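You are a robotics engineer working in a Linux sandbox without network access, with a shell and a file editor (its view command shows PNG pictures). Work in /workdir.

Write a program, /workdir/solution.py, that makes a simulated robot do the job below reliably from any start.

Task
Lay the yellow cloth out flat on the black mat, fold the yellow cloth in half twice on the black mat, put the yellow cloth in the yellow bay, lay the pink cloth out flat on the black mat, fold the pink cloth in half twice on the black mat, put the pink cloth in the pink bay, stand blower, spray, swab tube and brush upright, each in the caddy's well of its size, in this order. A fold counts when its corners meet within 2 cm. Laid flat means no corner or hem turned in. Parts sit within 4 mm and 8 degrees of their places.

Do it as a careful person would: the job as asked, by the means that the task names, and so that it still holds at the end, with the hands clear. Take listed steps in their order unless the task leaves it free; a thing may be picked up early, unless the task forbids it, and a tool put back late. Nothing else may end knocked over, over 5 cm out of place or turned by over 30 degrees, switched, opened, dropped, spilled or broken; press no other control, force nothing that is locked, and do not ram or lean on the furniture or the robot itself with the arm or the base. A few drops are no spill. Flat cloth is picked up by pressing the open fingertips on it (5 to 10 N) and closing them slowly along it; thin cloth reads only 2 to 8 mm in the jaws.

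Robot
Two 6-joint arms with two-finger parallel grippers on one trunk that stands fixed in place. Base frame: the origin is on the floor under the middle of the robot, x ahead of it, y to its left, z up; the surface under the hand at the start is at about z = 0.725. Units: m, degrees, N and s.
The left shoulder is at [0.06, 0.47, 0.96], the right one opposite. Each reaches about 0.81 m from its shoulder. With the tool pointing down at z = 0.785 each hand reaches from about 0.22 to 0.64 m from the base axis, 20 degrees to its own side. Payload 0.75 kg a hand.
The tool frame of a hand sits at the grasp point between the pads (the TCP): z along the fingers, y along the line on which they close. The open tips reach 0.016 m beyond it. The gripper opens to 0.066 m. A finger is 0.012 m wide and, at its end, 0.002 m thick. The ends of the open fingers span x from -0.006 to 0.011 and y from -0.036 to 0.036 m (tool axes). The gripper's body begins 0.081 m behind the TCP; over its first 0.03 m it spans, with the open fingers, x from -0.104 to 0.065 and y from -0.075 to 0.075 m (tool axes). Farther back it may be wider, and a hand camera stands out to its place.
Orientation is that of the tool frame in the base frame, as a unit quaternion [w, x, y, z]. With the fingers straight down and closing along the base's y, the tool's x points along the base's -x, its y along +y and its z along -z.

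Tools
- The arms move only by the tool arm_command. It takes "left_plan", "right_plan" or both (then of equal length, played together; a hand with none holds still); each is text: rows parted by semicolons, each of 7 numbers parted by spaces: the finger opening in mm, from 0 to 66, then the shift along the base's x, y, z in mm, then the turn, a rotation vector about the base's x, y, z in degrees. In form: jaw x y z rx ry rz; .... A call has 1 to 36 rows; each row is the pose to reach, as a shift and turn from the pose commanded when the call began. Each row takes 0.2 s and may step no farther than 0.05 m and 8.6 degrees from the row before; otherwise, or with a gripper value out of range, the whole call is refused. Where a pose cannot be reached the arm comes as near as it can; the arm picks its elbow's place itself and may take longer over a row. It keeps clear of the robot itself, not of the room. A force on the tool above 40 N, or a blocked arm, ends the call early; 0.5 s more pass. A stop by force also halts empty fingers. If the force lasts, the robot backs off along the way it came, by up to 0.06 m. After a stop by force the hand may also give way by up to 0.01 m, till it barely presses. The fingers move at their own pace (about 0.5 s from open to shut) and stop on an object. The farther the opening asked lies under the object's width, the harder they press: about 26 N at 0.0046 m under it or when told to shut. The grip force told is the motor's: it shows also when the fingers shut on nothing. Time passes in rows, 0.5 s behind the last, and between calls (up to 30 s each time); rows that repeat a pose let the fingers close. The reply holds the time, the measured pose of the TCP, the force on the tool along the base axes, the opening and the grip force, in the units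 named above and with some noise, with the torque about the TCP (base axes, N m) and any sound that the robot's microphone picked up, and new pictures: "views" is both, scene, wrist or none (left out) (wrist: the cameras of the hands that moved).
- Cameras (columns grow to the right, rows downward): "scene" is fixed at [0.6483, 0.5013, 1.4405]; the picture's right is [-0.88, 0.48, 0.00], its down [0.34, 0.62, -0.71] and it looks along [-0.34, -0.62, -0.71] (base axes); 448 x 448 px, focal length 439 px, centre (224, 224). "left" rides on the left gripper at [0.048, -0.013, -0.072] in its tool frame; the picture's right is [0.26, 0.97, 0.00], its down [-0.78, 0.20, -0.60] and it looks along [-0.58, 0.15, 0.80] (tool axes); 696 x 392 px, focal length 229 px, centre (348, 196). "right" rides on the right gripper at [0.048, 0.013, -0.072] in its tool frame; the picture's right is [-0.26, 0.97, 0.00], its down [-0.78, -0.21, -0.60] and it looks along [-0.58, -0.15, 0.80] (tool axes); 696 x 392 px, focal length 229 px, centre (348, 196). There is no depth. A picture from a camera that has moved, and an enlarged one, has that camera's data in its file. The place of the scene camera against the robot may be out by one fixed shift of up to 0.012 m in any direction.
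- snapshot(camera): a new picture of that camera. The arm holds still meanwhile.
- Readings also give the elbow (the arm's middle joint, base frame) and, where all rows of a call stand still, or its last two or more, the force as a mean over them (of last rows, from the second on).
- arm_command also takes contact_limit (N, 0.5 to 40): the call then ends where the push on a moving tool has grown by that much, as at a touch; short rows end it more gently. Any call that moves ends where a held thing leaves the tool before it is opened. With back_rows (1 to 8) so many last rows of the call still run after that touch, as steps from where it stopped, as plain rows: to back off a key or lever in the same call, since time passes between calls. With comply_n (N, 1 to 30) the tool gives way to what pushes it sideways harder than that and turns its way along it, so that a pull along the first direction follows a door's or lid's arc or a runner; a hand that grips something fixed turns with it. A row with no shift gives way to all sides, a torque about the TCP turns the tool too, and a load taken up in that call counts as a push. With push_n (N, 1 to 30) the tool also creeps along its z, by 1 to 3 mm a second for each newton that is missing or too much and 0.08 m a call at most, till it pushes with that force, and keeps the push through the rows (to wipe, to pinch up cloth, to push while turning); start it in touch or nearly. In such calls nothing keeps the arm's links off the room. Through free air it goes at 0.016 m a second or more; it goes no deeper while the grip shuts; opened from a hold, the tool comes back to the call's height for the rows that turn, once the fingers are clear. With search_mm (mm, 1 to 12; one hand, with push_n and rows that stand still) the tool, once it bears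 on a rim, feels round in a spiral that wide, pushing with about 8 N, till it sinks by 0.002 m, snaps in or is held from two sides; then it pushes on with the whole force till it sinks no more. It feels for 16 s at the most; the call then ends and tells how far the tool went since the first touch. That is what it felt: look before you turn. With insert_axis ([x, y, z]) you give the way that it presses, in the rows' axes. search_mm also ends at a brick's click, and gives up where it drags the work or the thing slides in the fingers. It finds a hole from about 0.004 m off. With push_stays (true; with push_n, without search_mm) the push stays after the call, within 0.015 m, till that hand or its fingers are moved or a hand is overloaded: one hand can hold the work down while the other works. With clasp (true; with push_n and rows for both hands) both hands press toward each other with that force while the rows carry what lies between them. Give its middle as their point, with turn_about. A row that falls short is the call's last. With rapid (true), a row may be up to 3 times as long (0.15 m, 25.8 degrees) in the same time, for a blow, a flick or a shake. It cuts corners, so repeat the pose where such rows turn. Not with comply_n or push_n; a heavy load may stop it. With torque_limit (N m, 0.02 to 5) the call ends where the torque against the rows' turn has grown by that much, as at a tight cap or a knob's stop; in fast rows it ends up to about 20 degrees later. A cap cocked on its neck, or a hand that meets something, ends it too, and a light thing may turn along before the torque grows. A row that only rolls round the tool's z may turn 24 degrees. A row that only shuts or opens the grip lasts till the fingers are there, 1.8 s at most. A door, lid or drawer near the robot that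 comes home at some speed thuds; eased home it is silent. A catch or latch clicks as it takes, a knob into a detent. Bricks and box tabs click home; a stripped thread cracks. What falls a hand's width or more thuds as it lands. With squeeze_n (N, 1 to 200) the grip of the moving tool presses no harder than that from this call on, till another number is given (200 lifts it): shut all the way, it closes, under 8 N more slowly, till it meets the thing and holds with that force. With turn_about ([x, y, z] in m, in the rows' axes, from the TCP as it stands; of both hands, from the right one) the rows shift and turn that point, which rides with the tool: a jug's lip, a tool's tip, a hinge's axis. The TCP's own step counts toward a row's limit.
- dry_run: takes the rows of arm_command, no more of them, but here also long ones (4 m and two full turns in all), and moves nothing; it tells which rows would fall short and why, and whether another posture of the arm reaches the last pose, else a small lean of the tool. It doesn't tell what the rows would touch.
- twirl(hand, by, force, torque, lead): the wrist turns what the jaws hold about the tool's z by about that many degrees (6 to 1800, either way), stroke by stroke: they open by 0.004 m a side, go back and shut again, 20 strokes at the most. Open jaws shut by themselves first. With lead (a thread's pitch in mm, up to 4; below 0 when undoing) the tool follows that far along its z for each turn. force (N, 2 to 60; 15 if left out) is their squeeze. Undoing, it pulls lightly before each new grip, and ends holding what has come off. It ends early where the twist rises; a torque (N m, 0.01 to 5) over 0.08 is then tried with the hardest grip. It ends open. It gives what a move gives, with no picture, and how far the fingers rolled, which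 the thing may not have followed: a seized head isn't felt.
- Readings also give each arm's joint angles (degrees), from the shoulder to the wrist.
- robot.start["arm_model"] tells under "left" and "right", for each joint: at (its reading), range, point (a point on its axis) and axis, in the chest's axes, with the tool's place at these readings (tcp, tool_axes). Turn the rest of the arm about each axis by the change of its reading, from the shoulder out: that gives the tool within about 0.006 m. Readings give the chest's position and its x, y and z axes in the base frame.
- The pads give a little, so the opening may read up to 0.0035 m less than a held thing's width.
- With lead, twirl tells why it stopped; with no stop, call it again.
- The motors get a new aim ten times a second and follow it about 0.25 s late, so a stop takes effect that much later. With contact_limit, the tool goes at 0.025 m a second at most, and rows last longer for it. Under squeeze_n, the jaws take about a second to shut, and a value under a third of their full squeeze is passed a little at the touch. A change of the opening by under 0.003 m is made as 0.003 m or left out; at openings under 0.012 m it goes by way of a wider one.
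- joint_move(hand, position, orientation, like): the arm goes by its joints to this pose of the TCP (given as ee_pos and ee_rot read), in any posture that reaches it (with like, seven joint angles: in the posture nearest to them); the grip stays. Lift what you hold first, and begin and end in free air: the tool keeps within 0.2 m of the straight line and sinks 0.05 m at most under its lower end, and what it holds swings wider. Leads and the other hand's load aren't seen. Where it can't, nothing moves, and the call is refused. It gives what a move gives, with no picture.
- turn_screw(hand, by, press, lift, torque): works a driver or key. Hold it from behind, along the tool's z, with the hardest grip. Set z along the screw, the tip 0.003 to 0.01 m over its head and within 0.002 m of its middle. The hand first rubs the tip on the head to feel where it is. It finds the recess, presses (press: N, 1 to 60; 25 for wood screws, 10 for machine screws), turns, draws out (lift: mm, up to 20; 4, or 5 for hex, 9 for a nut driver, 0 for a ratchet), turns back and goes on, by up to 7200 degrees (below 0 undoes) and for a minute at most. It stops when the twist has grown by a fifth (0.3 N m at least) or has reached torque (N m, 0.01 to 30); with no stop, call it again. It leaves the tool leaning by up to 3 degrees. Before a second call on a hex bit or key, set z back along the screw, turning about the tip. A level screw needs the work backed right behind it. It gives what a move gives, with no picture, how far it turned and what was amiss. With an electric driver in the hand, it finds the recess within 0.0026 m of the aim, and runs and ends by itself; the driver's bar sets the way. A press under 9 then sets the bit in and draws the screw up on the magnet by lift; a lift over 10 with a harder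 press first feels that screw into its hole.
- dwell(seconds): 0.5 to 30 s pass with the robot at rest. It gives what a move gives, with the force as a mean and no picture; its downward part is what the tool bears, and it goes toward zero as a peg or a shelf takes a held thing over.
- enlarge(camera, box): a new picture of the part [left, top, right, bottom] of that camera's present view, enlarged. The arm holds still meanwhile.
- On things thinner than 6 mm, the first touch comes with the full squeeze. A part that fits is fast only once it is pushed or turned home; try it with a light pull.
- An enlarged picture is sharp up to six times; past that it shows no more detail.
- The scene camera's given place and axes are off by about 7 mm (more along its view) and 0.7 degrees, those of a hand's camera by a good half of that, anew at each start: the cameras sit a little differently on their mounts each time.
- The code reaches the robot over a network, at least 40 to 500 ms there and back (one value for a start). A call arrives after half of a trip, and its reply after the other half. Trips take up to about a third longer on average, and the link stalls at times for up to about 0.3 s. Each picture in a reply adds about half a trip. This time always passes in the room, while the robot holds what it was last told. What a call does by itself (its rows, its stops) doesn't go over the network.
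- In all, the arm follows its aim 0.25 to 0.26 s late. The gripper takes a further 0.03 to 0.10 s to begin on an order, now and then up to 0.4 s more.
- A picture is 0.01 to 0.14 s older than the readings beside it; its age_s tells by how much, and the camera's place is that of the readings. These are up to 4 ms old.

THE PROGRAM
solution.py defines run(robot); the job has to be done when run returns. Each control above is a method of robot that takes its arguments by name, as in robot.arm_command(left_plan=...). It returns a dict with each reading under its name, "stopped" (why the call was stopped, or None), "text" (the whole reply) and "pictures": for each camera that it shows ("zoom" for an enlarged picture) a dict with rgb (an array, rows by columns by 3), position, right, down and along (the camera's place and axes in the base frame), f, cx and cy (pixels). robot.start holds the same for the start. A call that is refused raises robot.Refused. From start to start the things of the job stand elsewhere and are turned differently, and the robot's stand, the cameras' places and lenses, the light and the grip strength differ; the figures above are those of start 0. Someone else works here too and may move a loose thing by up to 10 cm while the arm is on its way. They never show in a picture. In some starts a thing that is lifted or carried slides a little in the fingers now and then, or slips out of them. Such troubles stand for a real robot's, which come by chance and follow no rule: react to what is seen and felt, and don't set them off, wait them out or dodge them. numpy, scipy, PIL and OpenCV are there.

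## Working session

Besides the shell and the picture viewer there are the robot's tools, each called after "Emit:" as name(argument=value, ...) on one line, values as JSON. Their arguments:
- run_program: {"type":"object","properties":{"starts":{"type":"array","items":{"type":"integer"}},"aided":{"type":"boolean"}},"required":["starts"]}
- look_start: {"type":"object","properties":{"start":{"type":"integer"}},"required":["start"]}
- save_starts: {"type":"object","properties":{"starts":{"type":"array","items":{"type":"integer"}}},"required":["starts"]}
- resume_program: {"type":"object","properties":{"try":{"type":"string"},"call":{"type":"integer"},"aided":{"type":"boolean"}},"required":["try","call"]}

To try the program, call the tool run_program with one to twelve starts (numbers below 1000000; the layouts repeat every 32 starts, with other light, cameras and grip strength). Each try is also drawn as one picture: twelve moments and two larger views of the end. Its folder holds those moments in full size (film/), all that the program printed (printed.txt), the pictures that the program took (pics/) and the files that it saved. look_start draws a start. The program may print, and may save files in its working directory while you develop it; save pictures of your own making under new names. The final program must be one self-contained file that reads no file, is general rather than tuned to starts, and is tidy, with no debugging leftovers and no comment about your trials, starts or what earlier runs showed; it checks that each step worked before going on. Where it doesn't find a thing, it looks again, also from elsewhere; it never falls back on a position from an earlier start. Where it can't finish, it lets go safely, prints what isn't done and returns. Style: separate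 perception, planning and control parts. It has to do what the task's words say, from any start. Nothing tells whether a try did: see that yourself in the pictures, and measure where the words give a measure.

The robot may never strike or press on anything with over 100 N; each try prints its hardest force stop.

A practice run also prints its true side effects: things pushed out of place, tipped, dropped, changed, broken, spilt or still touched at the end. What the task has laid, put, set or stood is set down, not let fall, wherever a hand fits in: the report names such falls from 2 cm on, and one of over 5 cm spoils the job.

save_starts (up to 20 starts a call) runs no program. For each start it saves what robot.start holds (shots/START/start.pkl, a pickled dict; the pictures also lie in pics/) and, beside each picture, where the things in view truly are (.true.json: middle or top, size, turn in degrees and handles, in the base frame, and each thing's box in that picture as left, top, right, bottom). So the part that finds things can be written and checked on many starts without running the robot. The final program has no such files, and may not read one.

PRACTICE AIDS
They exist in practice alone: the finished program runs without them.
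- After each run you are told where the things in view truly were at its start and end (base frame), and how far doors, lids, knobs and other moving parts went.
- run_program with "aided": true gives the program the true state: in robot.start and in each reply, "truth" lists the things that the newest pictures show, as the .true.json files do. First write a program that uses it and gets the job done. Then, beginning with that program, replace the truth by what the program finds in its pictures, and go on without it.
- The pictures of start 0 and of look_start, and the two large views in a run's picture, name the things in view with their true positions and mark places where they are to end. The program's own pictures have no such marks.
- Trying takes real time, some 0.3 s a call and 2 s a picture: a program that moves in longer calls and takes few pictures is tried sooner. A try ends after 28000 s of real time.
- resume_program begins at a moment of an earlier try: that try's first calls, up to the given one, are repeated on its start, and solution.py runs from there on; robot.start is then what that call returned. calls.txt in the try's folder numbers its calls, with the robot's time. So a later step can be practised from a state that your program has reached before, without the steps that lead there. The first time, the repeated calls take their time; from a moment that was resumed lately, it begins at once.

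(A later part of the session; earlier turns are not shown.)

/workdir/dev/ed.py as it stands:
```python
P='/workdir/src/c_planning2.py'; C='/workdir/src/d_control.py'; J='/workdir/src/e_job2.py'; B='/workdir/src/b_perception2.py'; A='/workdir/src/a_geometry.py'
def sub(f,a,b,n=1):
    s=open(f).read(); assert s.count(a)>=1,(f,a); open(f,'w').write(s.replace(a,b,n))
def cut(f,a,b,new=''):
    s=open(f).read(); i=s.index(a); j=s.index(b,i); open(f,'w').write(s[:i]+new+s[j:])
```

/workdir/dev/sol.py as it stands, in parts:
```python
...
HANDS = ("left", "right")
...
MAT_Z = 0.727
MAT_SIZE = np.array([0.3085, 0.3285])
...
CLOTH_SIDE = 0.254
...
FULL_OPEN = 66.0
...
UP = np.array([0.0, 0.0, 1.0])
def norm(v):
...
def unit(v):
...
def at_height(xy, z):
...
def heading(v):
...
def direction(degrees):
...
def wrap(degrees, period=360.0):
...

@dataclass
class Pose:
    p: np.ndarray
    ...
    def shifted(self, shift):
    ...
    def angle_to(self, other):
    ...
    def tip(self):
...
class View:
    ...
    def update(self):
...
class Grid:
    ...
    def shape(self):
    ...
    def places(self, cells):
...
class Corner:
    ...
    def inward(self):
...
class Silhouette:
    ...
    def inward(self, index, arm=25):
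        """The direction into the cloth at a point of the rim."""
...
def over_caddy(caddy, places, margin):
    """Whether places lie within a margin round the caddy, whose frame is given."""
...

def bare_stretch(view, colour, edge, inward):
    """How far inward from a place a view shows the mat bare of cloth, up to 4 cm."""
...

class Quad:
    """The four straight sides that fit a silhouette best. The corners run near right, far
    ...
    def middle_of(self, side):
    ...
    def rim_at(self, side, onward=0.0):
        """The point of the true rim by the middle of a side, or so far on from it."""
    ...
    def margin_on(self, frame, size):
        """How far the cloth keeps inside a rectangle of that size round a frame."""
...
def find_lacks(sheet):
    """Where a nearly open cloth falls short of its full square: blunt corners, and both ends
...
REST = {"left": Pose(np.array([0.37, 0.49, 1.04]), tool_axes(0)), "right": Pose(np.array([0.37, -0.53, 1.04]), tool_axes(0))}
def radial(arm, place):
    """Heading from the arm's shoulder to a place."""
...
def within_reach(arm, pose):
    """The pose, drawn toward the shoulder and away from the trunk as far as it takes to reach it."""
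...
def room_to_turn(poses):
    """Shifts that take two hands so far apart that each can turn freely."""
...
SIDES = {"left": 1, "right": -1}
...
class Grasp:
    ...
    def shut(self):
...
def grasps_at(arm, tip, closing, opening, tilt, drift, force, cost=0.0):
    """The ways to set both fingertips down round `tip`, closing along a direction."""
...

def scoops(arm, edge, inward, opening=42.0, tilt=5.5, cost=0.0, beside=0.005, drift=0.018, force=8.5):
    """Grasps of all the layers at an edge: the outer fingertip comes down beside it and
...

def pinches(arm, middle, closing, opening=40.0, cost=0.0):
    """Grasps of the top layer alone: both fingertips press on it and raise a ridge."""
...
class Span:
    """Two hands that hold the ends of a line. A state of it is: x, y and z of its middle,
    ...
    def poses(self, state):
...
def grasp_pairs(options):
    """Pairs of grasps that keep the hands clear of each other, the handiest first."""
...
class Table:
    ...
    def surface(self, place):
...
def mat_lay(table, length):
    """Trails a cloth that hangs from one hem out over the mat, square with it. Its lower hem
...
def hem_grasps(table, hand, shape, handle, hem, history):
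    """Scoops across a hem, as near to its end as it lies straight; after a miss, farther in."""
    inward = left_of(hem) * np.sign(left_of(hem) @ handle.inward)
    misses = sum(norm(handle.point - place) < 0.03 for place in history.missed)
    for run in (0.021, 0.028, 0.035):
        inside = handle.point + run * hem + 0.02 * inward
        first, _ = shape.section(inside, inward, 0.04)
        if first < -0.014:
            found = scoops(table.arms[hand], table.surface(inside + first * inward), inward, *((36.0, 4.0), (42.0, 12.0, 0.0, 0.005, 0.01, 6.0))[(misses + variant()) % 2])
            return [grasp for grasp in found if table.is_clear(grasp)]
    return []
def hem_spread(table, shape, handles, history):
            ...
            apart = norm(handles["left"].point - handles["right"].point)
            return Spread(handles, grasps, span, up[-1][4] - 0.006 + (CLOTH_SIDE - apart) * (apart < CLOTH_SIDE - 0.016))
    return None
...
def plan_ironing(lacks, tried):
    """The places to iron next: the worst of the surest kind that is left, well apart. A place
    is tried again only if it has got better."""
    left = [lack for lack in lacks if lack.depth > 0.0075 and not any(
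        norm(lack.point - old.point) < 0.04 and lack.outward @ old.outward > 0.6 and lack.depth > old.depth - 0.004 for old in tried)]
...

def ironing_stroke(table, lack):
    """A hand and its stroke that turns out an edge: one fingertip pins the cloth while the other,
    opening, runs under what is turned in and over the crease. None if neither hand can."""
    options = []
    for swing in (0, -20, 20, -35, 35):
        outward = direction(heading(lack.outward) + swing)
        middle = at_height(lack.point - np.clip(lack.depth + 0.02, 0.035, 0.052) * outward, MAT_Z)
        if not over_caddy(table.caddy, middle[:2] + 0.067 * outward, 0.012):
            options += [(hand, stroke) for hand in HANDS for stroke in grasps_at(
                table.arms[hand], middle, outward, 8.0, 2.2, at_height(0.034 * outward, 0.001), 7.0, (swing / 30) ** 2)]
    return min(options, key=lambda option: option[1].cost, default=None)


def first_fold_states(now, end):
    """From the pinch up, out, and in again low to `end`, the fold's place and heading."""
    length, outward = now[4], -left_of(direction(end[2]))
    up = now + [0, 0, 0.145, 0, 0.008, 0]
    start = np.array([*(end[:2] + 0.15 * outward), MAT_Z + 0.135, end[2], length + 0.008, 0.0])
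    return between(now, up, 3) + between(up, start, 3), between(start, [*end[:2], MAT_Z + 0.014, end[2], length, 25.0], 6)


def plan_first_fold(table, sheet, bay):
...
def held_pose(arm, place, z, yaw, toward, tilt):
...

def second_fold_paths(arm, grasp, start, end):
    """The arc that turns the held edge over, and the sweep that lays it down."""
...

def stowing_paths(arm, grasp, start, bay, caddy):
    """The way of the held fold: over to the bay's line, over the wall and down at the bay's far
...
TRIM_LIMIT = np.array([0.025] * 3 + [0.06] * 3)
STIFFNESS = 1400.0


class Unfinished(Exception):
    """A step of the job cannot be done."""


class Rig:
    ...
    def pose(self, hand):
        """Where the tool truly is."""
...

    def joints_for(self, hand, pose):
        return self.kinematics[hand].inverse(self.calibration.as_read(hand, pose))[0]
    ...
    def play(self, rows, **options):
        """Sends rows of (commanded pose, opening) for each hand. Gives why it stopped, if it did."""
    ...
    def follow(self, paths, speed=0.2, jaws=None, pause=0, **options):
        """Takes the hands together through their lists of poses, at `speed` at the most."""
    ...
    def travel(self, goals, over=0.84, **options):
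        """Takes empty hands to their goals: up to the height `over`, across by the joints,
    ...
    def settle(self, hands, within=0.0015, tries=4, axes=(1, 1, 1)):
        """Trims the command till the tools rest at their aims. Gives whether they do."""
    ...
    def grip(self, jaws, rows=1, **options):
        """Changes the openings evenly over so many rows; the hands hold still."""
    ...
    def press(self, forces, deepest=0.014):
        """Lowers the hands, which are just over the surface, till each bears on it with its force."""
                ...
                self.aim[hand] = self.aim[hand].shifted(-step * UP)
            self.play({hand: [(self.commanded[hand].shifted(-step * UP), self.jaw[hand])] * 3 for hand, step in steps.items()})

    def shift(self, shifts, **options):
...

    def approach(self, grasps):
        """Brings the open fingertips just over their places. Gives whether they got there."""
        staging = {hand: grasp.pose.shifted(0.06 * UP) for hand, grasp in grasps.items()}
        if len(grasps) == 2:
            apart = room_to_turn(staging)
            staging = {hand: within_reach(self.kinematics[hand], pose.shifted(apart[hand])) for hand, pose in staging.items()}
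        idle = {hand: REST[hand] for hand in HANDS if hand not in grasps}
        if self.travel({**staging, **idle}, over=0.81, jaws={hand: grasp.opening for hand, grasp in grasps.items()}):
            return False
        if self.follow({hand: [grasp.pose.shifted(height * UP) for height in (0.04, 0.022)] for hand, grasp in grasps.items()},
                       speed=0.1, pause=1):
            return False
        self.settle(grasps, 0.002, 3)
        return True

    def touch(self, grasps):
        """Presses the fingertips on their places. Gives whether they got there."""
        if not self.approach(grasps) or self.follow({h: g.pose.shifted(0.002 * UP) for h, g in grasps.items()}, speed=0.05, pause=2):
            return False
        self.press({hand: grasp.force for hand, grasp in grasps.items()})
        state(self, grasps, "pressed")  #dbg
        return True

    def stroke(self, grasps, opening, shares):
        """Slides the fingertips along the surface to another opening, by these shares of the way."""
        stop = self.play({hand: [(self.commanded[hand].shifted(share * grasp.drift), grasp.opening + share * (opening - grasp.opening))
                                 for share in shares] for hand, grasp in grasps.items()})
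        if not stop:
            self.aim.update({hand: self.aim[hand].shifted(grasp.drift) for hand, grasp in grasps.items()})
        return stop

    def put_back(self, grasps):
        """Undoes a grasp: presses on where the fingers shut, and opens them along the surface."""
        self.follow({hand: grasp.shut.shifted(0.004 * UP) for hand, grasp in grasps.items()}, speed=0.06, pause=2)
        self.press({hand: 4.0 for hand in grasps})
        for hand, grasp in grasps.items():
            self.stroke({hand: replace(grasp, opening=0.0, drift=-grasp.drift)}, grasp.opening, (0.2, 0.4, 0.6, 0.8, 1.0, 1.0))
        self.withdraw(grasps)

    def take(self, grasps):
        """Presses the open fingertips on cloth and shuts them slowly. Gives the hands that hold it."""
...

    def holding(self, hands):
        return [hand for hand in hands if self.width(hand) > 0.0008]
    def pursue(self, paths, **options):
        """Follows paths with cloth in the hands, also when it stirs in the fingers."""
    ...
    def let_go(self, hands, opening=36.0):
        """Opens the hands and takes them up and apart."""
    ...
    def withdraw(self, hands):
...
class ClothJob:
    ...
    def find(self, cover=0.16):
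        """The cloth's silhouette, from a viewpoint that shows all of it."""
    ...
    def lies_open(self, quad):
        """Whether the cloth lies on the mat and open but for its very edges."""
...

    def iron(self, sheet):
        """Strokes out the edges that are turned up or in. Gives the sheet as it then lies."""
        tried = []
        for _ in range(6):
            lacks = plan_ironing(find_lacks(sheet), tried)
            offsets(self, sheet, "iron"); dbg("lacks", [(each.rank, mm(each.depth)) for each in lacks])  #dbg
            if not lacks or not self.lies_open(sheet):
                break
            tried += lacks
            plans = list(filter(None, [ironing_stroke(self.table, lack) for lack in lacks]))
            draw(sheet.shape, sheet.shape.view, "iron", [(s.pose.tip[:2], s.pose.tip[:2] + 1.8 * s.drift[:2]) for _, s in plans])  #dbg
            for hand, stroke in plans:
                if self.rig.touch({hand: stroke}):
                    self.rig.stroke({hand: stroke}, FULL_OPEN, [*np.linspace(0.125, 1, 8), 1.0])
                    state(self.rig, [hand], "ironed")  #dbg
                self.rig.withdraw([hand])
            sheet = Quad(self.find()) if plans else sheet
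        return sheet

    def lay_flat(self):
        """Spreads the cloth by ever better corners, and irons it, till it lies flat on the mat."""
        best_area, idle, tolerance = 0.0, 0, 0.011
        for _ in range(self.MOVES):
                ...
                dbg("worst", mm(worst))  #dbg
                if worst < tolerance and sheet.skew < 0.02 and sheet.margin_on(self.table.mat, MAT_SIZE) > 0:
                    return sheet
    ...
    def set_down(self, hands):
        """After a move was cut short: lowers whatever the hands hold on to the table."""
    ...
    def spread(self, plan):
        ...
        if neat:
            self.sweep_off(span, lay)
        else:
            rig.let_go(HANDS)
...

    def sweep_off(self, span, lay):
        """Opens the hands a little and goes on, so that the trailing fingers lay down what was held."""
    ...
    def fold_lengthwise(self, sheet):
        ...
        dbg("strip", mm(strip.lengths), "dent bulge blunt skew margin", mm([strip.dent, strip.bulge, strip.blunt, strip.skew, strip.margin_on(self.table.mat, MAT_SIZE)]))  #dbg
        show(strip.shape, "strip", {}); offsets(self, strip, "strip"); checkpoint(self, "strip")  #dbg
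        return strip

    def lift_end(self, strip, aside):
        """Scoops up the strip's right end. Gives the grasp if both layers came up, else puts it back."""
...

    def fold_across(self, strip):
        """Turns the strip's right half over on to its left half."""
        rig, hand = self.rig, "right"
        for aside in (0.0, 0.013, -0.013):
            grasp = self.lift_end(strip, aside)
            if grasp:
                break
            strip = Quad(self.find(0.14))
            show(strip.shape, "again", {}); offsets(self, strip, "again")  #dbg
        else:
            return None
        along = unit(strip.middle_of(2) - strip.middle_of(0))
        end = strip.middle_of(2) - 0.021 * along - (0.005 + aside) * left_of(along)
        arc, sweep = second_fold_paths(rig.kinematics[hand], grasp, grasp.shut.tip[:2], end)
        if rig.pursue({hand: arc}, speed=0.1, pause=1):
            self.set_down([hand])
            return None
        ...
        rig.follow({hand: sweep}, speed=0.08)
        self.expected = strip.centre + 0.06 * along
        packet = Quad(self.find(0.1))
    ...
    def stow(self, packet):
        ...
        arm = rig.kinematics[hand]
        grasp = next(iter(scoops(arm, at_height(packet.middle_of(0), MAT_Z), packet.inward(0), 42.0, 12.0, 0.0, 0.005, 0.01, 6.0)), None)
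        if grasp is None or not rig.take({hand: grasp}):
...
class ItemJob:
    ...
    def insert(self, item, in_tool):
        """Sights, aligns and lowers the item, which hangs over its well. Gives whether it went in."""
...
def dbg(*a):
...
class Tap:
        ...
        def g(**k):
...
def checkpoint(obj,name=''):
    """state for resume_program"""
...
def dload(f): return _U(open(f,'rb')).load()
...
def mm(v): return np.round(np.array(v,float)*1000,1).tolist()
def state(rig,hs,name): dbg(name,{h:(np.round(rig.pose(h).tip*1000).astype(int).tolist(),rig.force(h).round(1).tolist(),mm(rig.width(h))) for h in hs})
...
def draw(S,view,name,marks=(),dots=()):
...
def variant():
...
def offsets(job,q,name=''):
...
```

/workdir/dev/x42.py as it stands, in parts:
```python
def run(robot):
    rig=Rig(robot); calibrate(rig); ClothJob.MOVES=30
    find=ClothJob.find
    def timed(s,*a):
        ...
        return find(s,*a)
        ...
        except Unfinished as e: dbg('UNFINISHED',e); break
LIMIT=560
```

View /workdir/view/a.png

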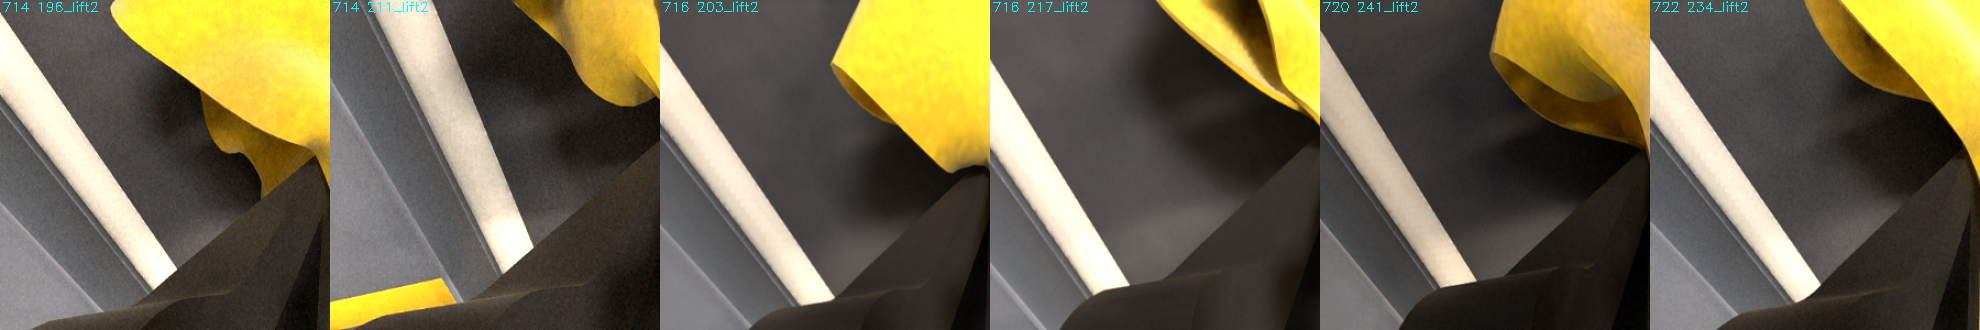

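```bash
cd /workdir; cp -r src dev/src_075; cat > /tmp/e.py <<'E'
exec(open('/workdir/dev/ed.py').read())
# control
sub(C,'STIFFNESS = 1400.0\n','''STIFFNESS = 1400.0
# Fingertips that bear on the table creep outward by this share of the press, and in a slide
# they stay behind by so much along and across the arm.
CREEP = 0.6
SLIDE_LAG = (0.005, 0.012)
''')
sub(C,'''    def joints_for(self''','''    def outward(self, hand):
        return at_height(direction(radial(self.kinematics[hand], self.aim[hand].p)), 0.0)

    def joints_for(self''')
sub(C,'''            self.play({hand: [(self.commanded[hand].shifted(-step * UP), self.jaw[hand])] * 3 for hand, step in steps.items()})
''','''            self.play({hand: [(self.commanded[hand].shifted(-step * (UP + CREEP * self.outward(hand))), self.jaw[hand])] * 3
                       for hand, step in steps.items()})
''')
cut(C,'    def approach(self','    def holding(self','''    def approach(self, grasps):
        """Brings the open fingertips over their places. Gives whether they got there."""
        staging = {hand: grasp.pose.shifted(0.06 * UP) for hand, grasp in grasps.items()}
        if len(grasps) == 2:
            apart = room_to_turn(staging)
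            staging = {hand: within_reach(self.kinematics[hand], pose.shifted(apart[hand])) for hand, pose in staging.items()}
        idle = {hand: REST[hand] for hand in HANDS if hand not in grasps}
        return not self.travel({**staging, **idle}, over=0.81, jaws={hand: grasp.opening for hand, grasp in grasps.items()})

    def touch(self, grasps, trims=3):
        """Presses the fingertips, which are near their places, on them. Gives whether they got there."""
        if self.follow({hand: [grasp.pose.shifted(height * UP) for height in (0.04, 0.022)] for hand, grasp in grasps.items()},
                       speed=0.1, jaws={hand: grasp.opening for hand, grasp in grasps.items()}, pause=1):
            return False
        self.settle(grasps, 0.002, trims)
        if self.follow({hand: grasp.pose.shifted(0.002 * UP) for hand, grasp in grasps.items()}, speed=0.05, pause=2):
            return False
        self.press({hand: grasp.force for hand, grasp in grasps.items()})
        state(self, grasps, "pressed")  #dbg
        return True

    def slide_lead(self, hand, drift):
        """How far the command must lead fingertips that are to slide by `drift`."""
        way, outward = at_height(drift, 0.0) / max(norm(drift[:2]), 0.003), self.outward(hand)
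        along = (way @ outward) * outward
        return SLIDE_LAG[0] * along + SLIDE_LAG[1] * (way - along)

    def stroke(self, grasps, opening, shares):
        """Slides the fingertips along the surface to another opening, by these shares of the way."""
        leads = {hand: self.slide_lead(hand, grasp.drift) for hand, grasp in grasps.items()}
        stop = self.play({hand: [(self.commanded[hand].shifted(share * grasp.drift + min(1.0, 3 * share) * leads[hand]),
                                  grasp.opening + share * (opening - grasp.opening)) for share in shares]
                          for hand, grasp in grasps.items()})
        if not stop:
            self.aim.update({hand: self.aim[hand].shifted(grasp.drift) for hand, grasp in grasps.items()})
        return stop

    def iron(self, strokes):
        """Presses the shut fingertips, which are near their places, on cloth and opens them slowly."""
        if self.touch(strokes, trims=1):
            self.stroke(strokes, FULL_OPEN, [*np.linspace(0.125, 1, 8), 1.0])
            state(self, strokes, "ironed")  #dbg

    def take(self, grasps):
        """Presses the open fingertips on cloth and shuts them slowly. Gives the hands that hold it."""
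        if not (self.approach(grasps) and self.touch(grasps)):
            return []
        if self.stroke(grasps, 0.0, (0.18, 0.36, 0.54, 0.7, 1.0, 1.0)):
            self.grip({hand: 0.0 for hand in grasps})
        dbg("closing error", {h: (mm(self.pose(h).tip - g.shut.tip), mm(g.drift)) for h, g in grasps.items()})  #dbg
        state(self, grasps, "shut")  #dbg
        return self.holding(grasps)

''')
# planning
sub(P,'beside=0.005, drift=0.018, force=8.5','beside=0.005, drift=0.011, force=8.5')
sub(P,'''def pinches(arm''','''def steep_scoops(arm, edge, inward):
    """Scoops in which the inner fingertip keeps clear of the cloth till they shut."""
    return scoops(arm, edge, inward, 42.0, 12.0, drift=0.003, force=6.0)


def ironing_strokes(arm, middle, outward, cost=0.0):
    """Strokes that turn out an edge: one fingertip pins the cloth while the other, opening,
    runs under what is turned in and over the crease."""
    return grasps_at(arm, at_height(middle, MAT_Z), outward, 8.0, 2.2, at_height(0.032 * outward, 0.001), 7.0, cost)


def pinches(arm''')
sub(P,'''    for run in (0.021, 0.028, 0.035):
''','''    for run in (0.021, 0.028, 0.035):
        run += 0.017 * (variant() % 2)  #dbg
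''')
sub(P,'''            found = scoops(table.arms[hand], table.surface(inside + first * inward), inward, *((36.0, 4.0), (42.0, 12.0, 0.0, 0.005, 0.01, 6.0))[(misses + variant()) % 2])
''','''            arm, edge = table.arms[hand], table.surface(inside + first * inward)
            found = steep_scoops(arm, edge, inward) if misses % 2 else scoops(arm, edge, inward, 36.0, 4.0)
''')
sub(P,'as near to its end as it lies straight; after a miss, farther in.','as near to its end as it lies straight; after a miss, of the other kind.')
sub(P,'up[-1][4] - 0.006 + (CLOTH_SIDE - apart) * (apart < CLOTH_SIDE - 0.016))','up[-1][4] + CLOTH_SIDE - apart - 0.002)')
cut(P,'def ironing_stroke(table','def first_fold_states','''def ironing_stroke(table, lack):
    """A hand and its stroke that turns out an edge, or None if neither hand can."""
    options = []
    for swing in (0, -20, 20, -35, 35):
        outward = direction(heading(lack.outward) + swing)
        middle = lack.point - np.clip(lack.depth + 0.02, 0.035, 0.052) * outward
        if not over_caddy(table.caddy, middle + 0.067 * outward, 0.012):
            options += [(hand, stroke) for hand in HANDS for stroke in ironing_strokes(table.arms[hand], middle, outward, (swing / 30) ** 2)]
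    return min(options, key=lambda option: option[1].cost, default=None)


def unrolling_strokes(arms, held, ways):
    """The strokes that turn out, each its way, what hands at these poses let go."""
    options = {hand: [stroke for stroke in ironing_strokes(arms[hand], held[hand].tip[:2] - 0.033 * way, way)
                      if stroke.pose.R[:, 0] @ held[hand].R[:, 0] > 0] for hand, way in ways.items()}
    if len(options) == 2:
        return next(grasp_pairs(options), {})
    return {hand: found[0] for hand, found in options.items() if found}


''')
cut(P,'def second_fold_paths','def stowing_paths','''def second_fold_path(arm, grasp, end):
    """The arc that turns the held edge over."""
    start = grasp.shut.tip[:2]
    return [held_pose(arm, start + share * (end - start), MAT_Z + z, grasp.yaw, unit(end - start), tilt) for share, z, tilt in (
        (0.08, 0.03, 5), (0.25, 0.065, 4), (0.5, 0.09, 0), (0.75, 0.068, 0), (0.92, 0.035, 0), (1.0, 0.018, 0))]


''')
sub(P,'lack.depth > 0.0075 and','lack.depth > 0.009 and')
cut(B,'def bare_stretch','class Quad')
# job
cut(J,'    def iron(self','    def lay_flat','''    def iron(self, sheet):
        """Strokes out the edges that are turned up or in. Gives the sheet as it then lies."""
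        tried = []
        for _ in range(2):
            lacks = plan_ironing(find_lacks(sheet), tried)
            offsets(self, sheet, "iron"); dbg("lacks", [(each.rank, mm(each.depth)) for each in lacks])  #dbg
            plans = list(filter(None, [ironing_stroke(self.table, lack) for lack in lacks]))
            if not plans or not self.lies_open(sheet):
                break
            tried += lacks
            draw(sheet.shape, sheet.shape.view, "iron", [(s.pose.tip[:2], s.pose.tip[:2] + 1.8 * s.drift[:2]) for _, s in plans])  #dbg
            for hand, stroke in plans:
                if self.rig.approach({hand: stroke}):
                    self.rig.iron({hand: stroke})
                self.rig.withdraw([hand])
            sheet = Quad(self.find())
        return sheet

''')
sub(J,'best_area, idle, tolerance = 0.0, 0, 0.011','best_area, idle, tolerance = 0.0, 0, 0.012')
sub(J,'sheet.margin_on(self.table.mat, MAT_SIZE) > 0:','sheet.margin_on(self.table.mat, MAT_SIZE) > -0.008:')
sub(J,'''            self.sweep_off(span, lay)
        else:''','''            self.unroll({hand: direction(start[3] - 90 + 15 * side) for hand, side in SIDES.items()})
        else:''')
sub(J,'''    def sweep_off(self''','''    def unroll(self, ways):
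        """Lets go of an edge that was trailed to its place, and strokes out what the fingers had rolled up."""
        rig = self.rig
        strokes = unrolling_strokes(rig.kinematics, {hand: rig.pose(hand) for hand in ways}, ways)
        dbg("unroll", list(strokes))  #dbg
        rig.grip({hand: 34.0 for hand in ways})
        rig.shift({hand: 0.03 * UP for hand in ways}, speed=0.1)
        if strokes:
            rig.iron(strokes)
        rig.withdraw(ways)

    def sweep_off(self''')
cut(J,'    def lift_end(self','        self.expected = strip.centre','''    def fold_across(self, strip):
        """Scoops up both layers of the strip's right end and turns that half over on to the left one."""
        rig, hand = self.rig, "right"
        arm = rig.kinematics[hand]
        grasp = next(iter(scoops(arm, at_height(strip.rim_at(0), MAT_Z), strip.inward(0), drift=0.015)), None)
        if grasp is None or not rig.take({hand: grasp}):
            rig.let_go([hand])
            return None
        along = unit(strip.middle_of(2) - strip.middle_of(0))
        if rig.pursue({hand: second_fold_path(arm, grasp, strip.middle_of(2) - 0.037 * along)}, speed=0.1, pause=1):
            self.set_down([hand])
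            return None
        rig.settle([hand], 0.003, 2)
        state(rig, [hand], "laid")  #dbg
        self.unroll({hand: along})
''')
sub(J,'scoops(arm, at_height(packet.middle_of(0), MAT_Z), packet.inward(0), 42.0, 12.0, 0.0, 0.005, 0.01, 6.0)','steep_scoops(arm, at_height(packet.middle_of(0), MAT_Z), packet.inward(0))')
sub(J,'''checkpoint(self, "strip")  #dbg
        return strip
''','''checkpoint(self, "strip")  #dbg
        return strip if is_neat_strip(strip) else None
''')
sub(B,'''@dataclass
class Lack:''','''def is_neat_strip(strip):
    """Whether a cloth that is folded once has its corners together, going by its outline."""
    return (np.all(np.abs(strip.lengths - CLOTH_SIDE * np.array([0.5, 1, 0.5, 1]) - 0.003) < [0.008, 0.012, 0.008, 0.012])
            and strip.blunt < 0.013 and max(strip.dent, strip.bulge) < 0.009)


@dataclass
class Lack:''')
E
python3 /tmp/e.py; python3 dev/build.py dev/x42.py; cat > dev/t43.py <<'E'
import sys; sys.path.insert(0,'/workdir/dev')
from sol import *
import glob
job,_,_=dload(sorted(glob.glob('/workdir/runs/075_start722/ck/*see.pkl'))[3]); T=job.table
for mx,my in ((0.45,-0.1),(0.4,-0.1),(0.4,-0.15),(0.45,-0.15)):
  T.mat=Pose(np.array([mx,my,0]),np.eye(3))
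  for L in (0.21,0.176):
    for tw in ((-180,0),(0,0),(-180,-180),(0,-180)):
        span=Span(T.arms,dict(zip(HANDS,tw))); lay=mat_lay(T,L); held=span.poses(lay[-1])
        S=unrolling_strokes(T.arms,held,{h:direction(15*s) for h,s in SIDES.items()})
        print(mx,my,L,tw,{h:(round(wrap(s.yaw)),round(np.degrees(np.arccos(-s.pose.R[2,2]))),round(held[h].angle_to(s.pose))) for h,s in S.items()})
E
python3 dev/t43.py
```

```text
0.45 -0.1 0.21 (-180, 0) {'left': (-75, 20, 18), 'right': (75, 2, 15)}
0.45 -0.1 0.21 (0, 0) {'left': (105, 17, 17), 'right': (75, 2, 15)}
0.45 -0.1 0.21 (-180, -180) {'left': (-75, 20, 18), 'right': (-105, 2, 15)}
0.45 -0.1 0.21 (0, -180) {'left': (105, 17, 17), 'right': (-105, 2, 15)}
0.45 -0.1 0.176 (-180, 0) {'left': (-75, 24, 16), 'right': (75, 12, 15)}
0.45 -0.1 0.176 (0, 0) {'left': (105, 23, 19), 'right': (75, 2, 15)}
0.45 -0.1 0.176 (-180, -180) {'left': (-75, 24, 19), 'right': (-105, 2, 15)}
0.45 -0.1 0.176 (0, -180) {'left': (105, 23, 19), 'right': (-105, 2, 15)}
0.4 -0.1 0.21 (-180, 0) {'left': (-75, 16, 15), 'right': (75, 12, 16)}
0.4 -0.1 0.21 (0, 0) {'left': (105, 14, 16), 'right': (75, 2, 15)}
0.4 -0.1 0.21 (-180, -180) {'left': (-75, 16, 17), 'right': (-105, 2, 15)}
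0.4 -0.1 0.21 (0, -180) {'left': (105, 14, 16), 'right': (-105, 2, 15)}
0.4 -0.1 0.176 (-180, 0) {'left': (-75, 16, 16), 'right': (75, 24, 19)}
0.4 -0.1 0.176 (0, 0) {'left': (105, 17, 17), 'right': (75, 2, 15)}
0.4 -0.1 0.176 (-180, -180) {'left': (-75, 16, 17), 'right': (-105, 2, 15)}
0.4 -0.1 0.176 (0, -180) {'left': (105, 17, 17), 'right': (-105, 2, 15)}
0.4 -0.15 0.21 (-180, 0) {'left': (-75, 28, 20), 'right': (75, 2, 15)}
0.4 -0.15 0.21 (0, 0) {'left': (105, 25, 19), 'right': (75, 2, 15)}
0.4 -0.15 0.21 (-180, -180) {'left': (-75, 28, 20), 'right': (-105, 2, 15)}
0.4 -0.15 0.21 (0, -180) {'left': (105, 25, 19), 'right': (-105, 2, 15)}
0.4 -0.15 0.176 (-180, 0) {'left': (-75, 32, 19), 'right': (75, 2, 16)}
0.4 -0.15 0.176 (0, 0) {}
0.4 -0.15 0.176 (-180, -180) {'left': (-75, 32, 21), 'right': (-105, 2, 15)}
0.4 -0.15 0.176 (0, -180) {}
0.45 -0.15 0.21 (-180, 0) {'left': (-75, 32, 22), 'right': (75, 2, 15)}
0.45 -0.15 0.21 (0, 0) {}
0.45 -0.15 0.21 (-180, -180) {'left': (-75, 32, 22), 'right': (-105, 2, 15)}
0.45 -0.15 0.21 (0, -180) {}
0.45 -0.15 0.176 (-180, 0) {'left': (-75, 36, 23), 'right': (75, 2, 15)}
0.45 -0.15 0.176 (0, 0) {}
0.45 -0.15 0.176 (-180, -180) {'left': (-75, 36, 23), 'right': (-105, 2, 15)}
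0.45 -0.15 0.176 (0, -180) {}
```

```bash
cd /workdir; sed -i 's/LIMIT=560/LIMIT=580/' dev/x42.py; python3 dev/build.py dev/x42.py; python3 -m pyflakes solution.py 2>/dev/null | head
```

```text
(no output)
```

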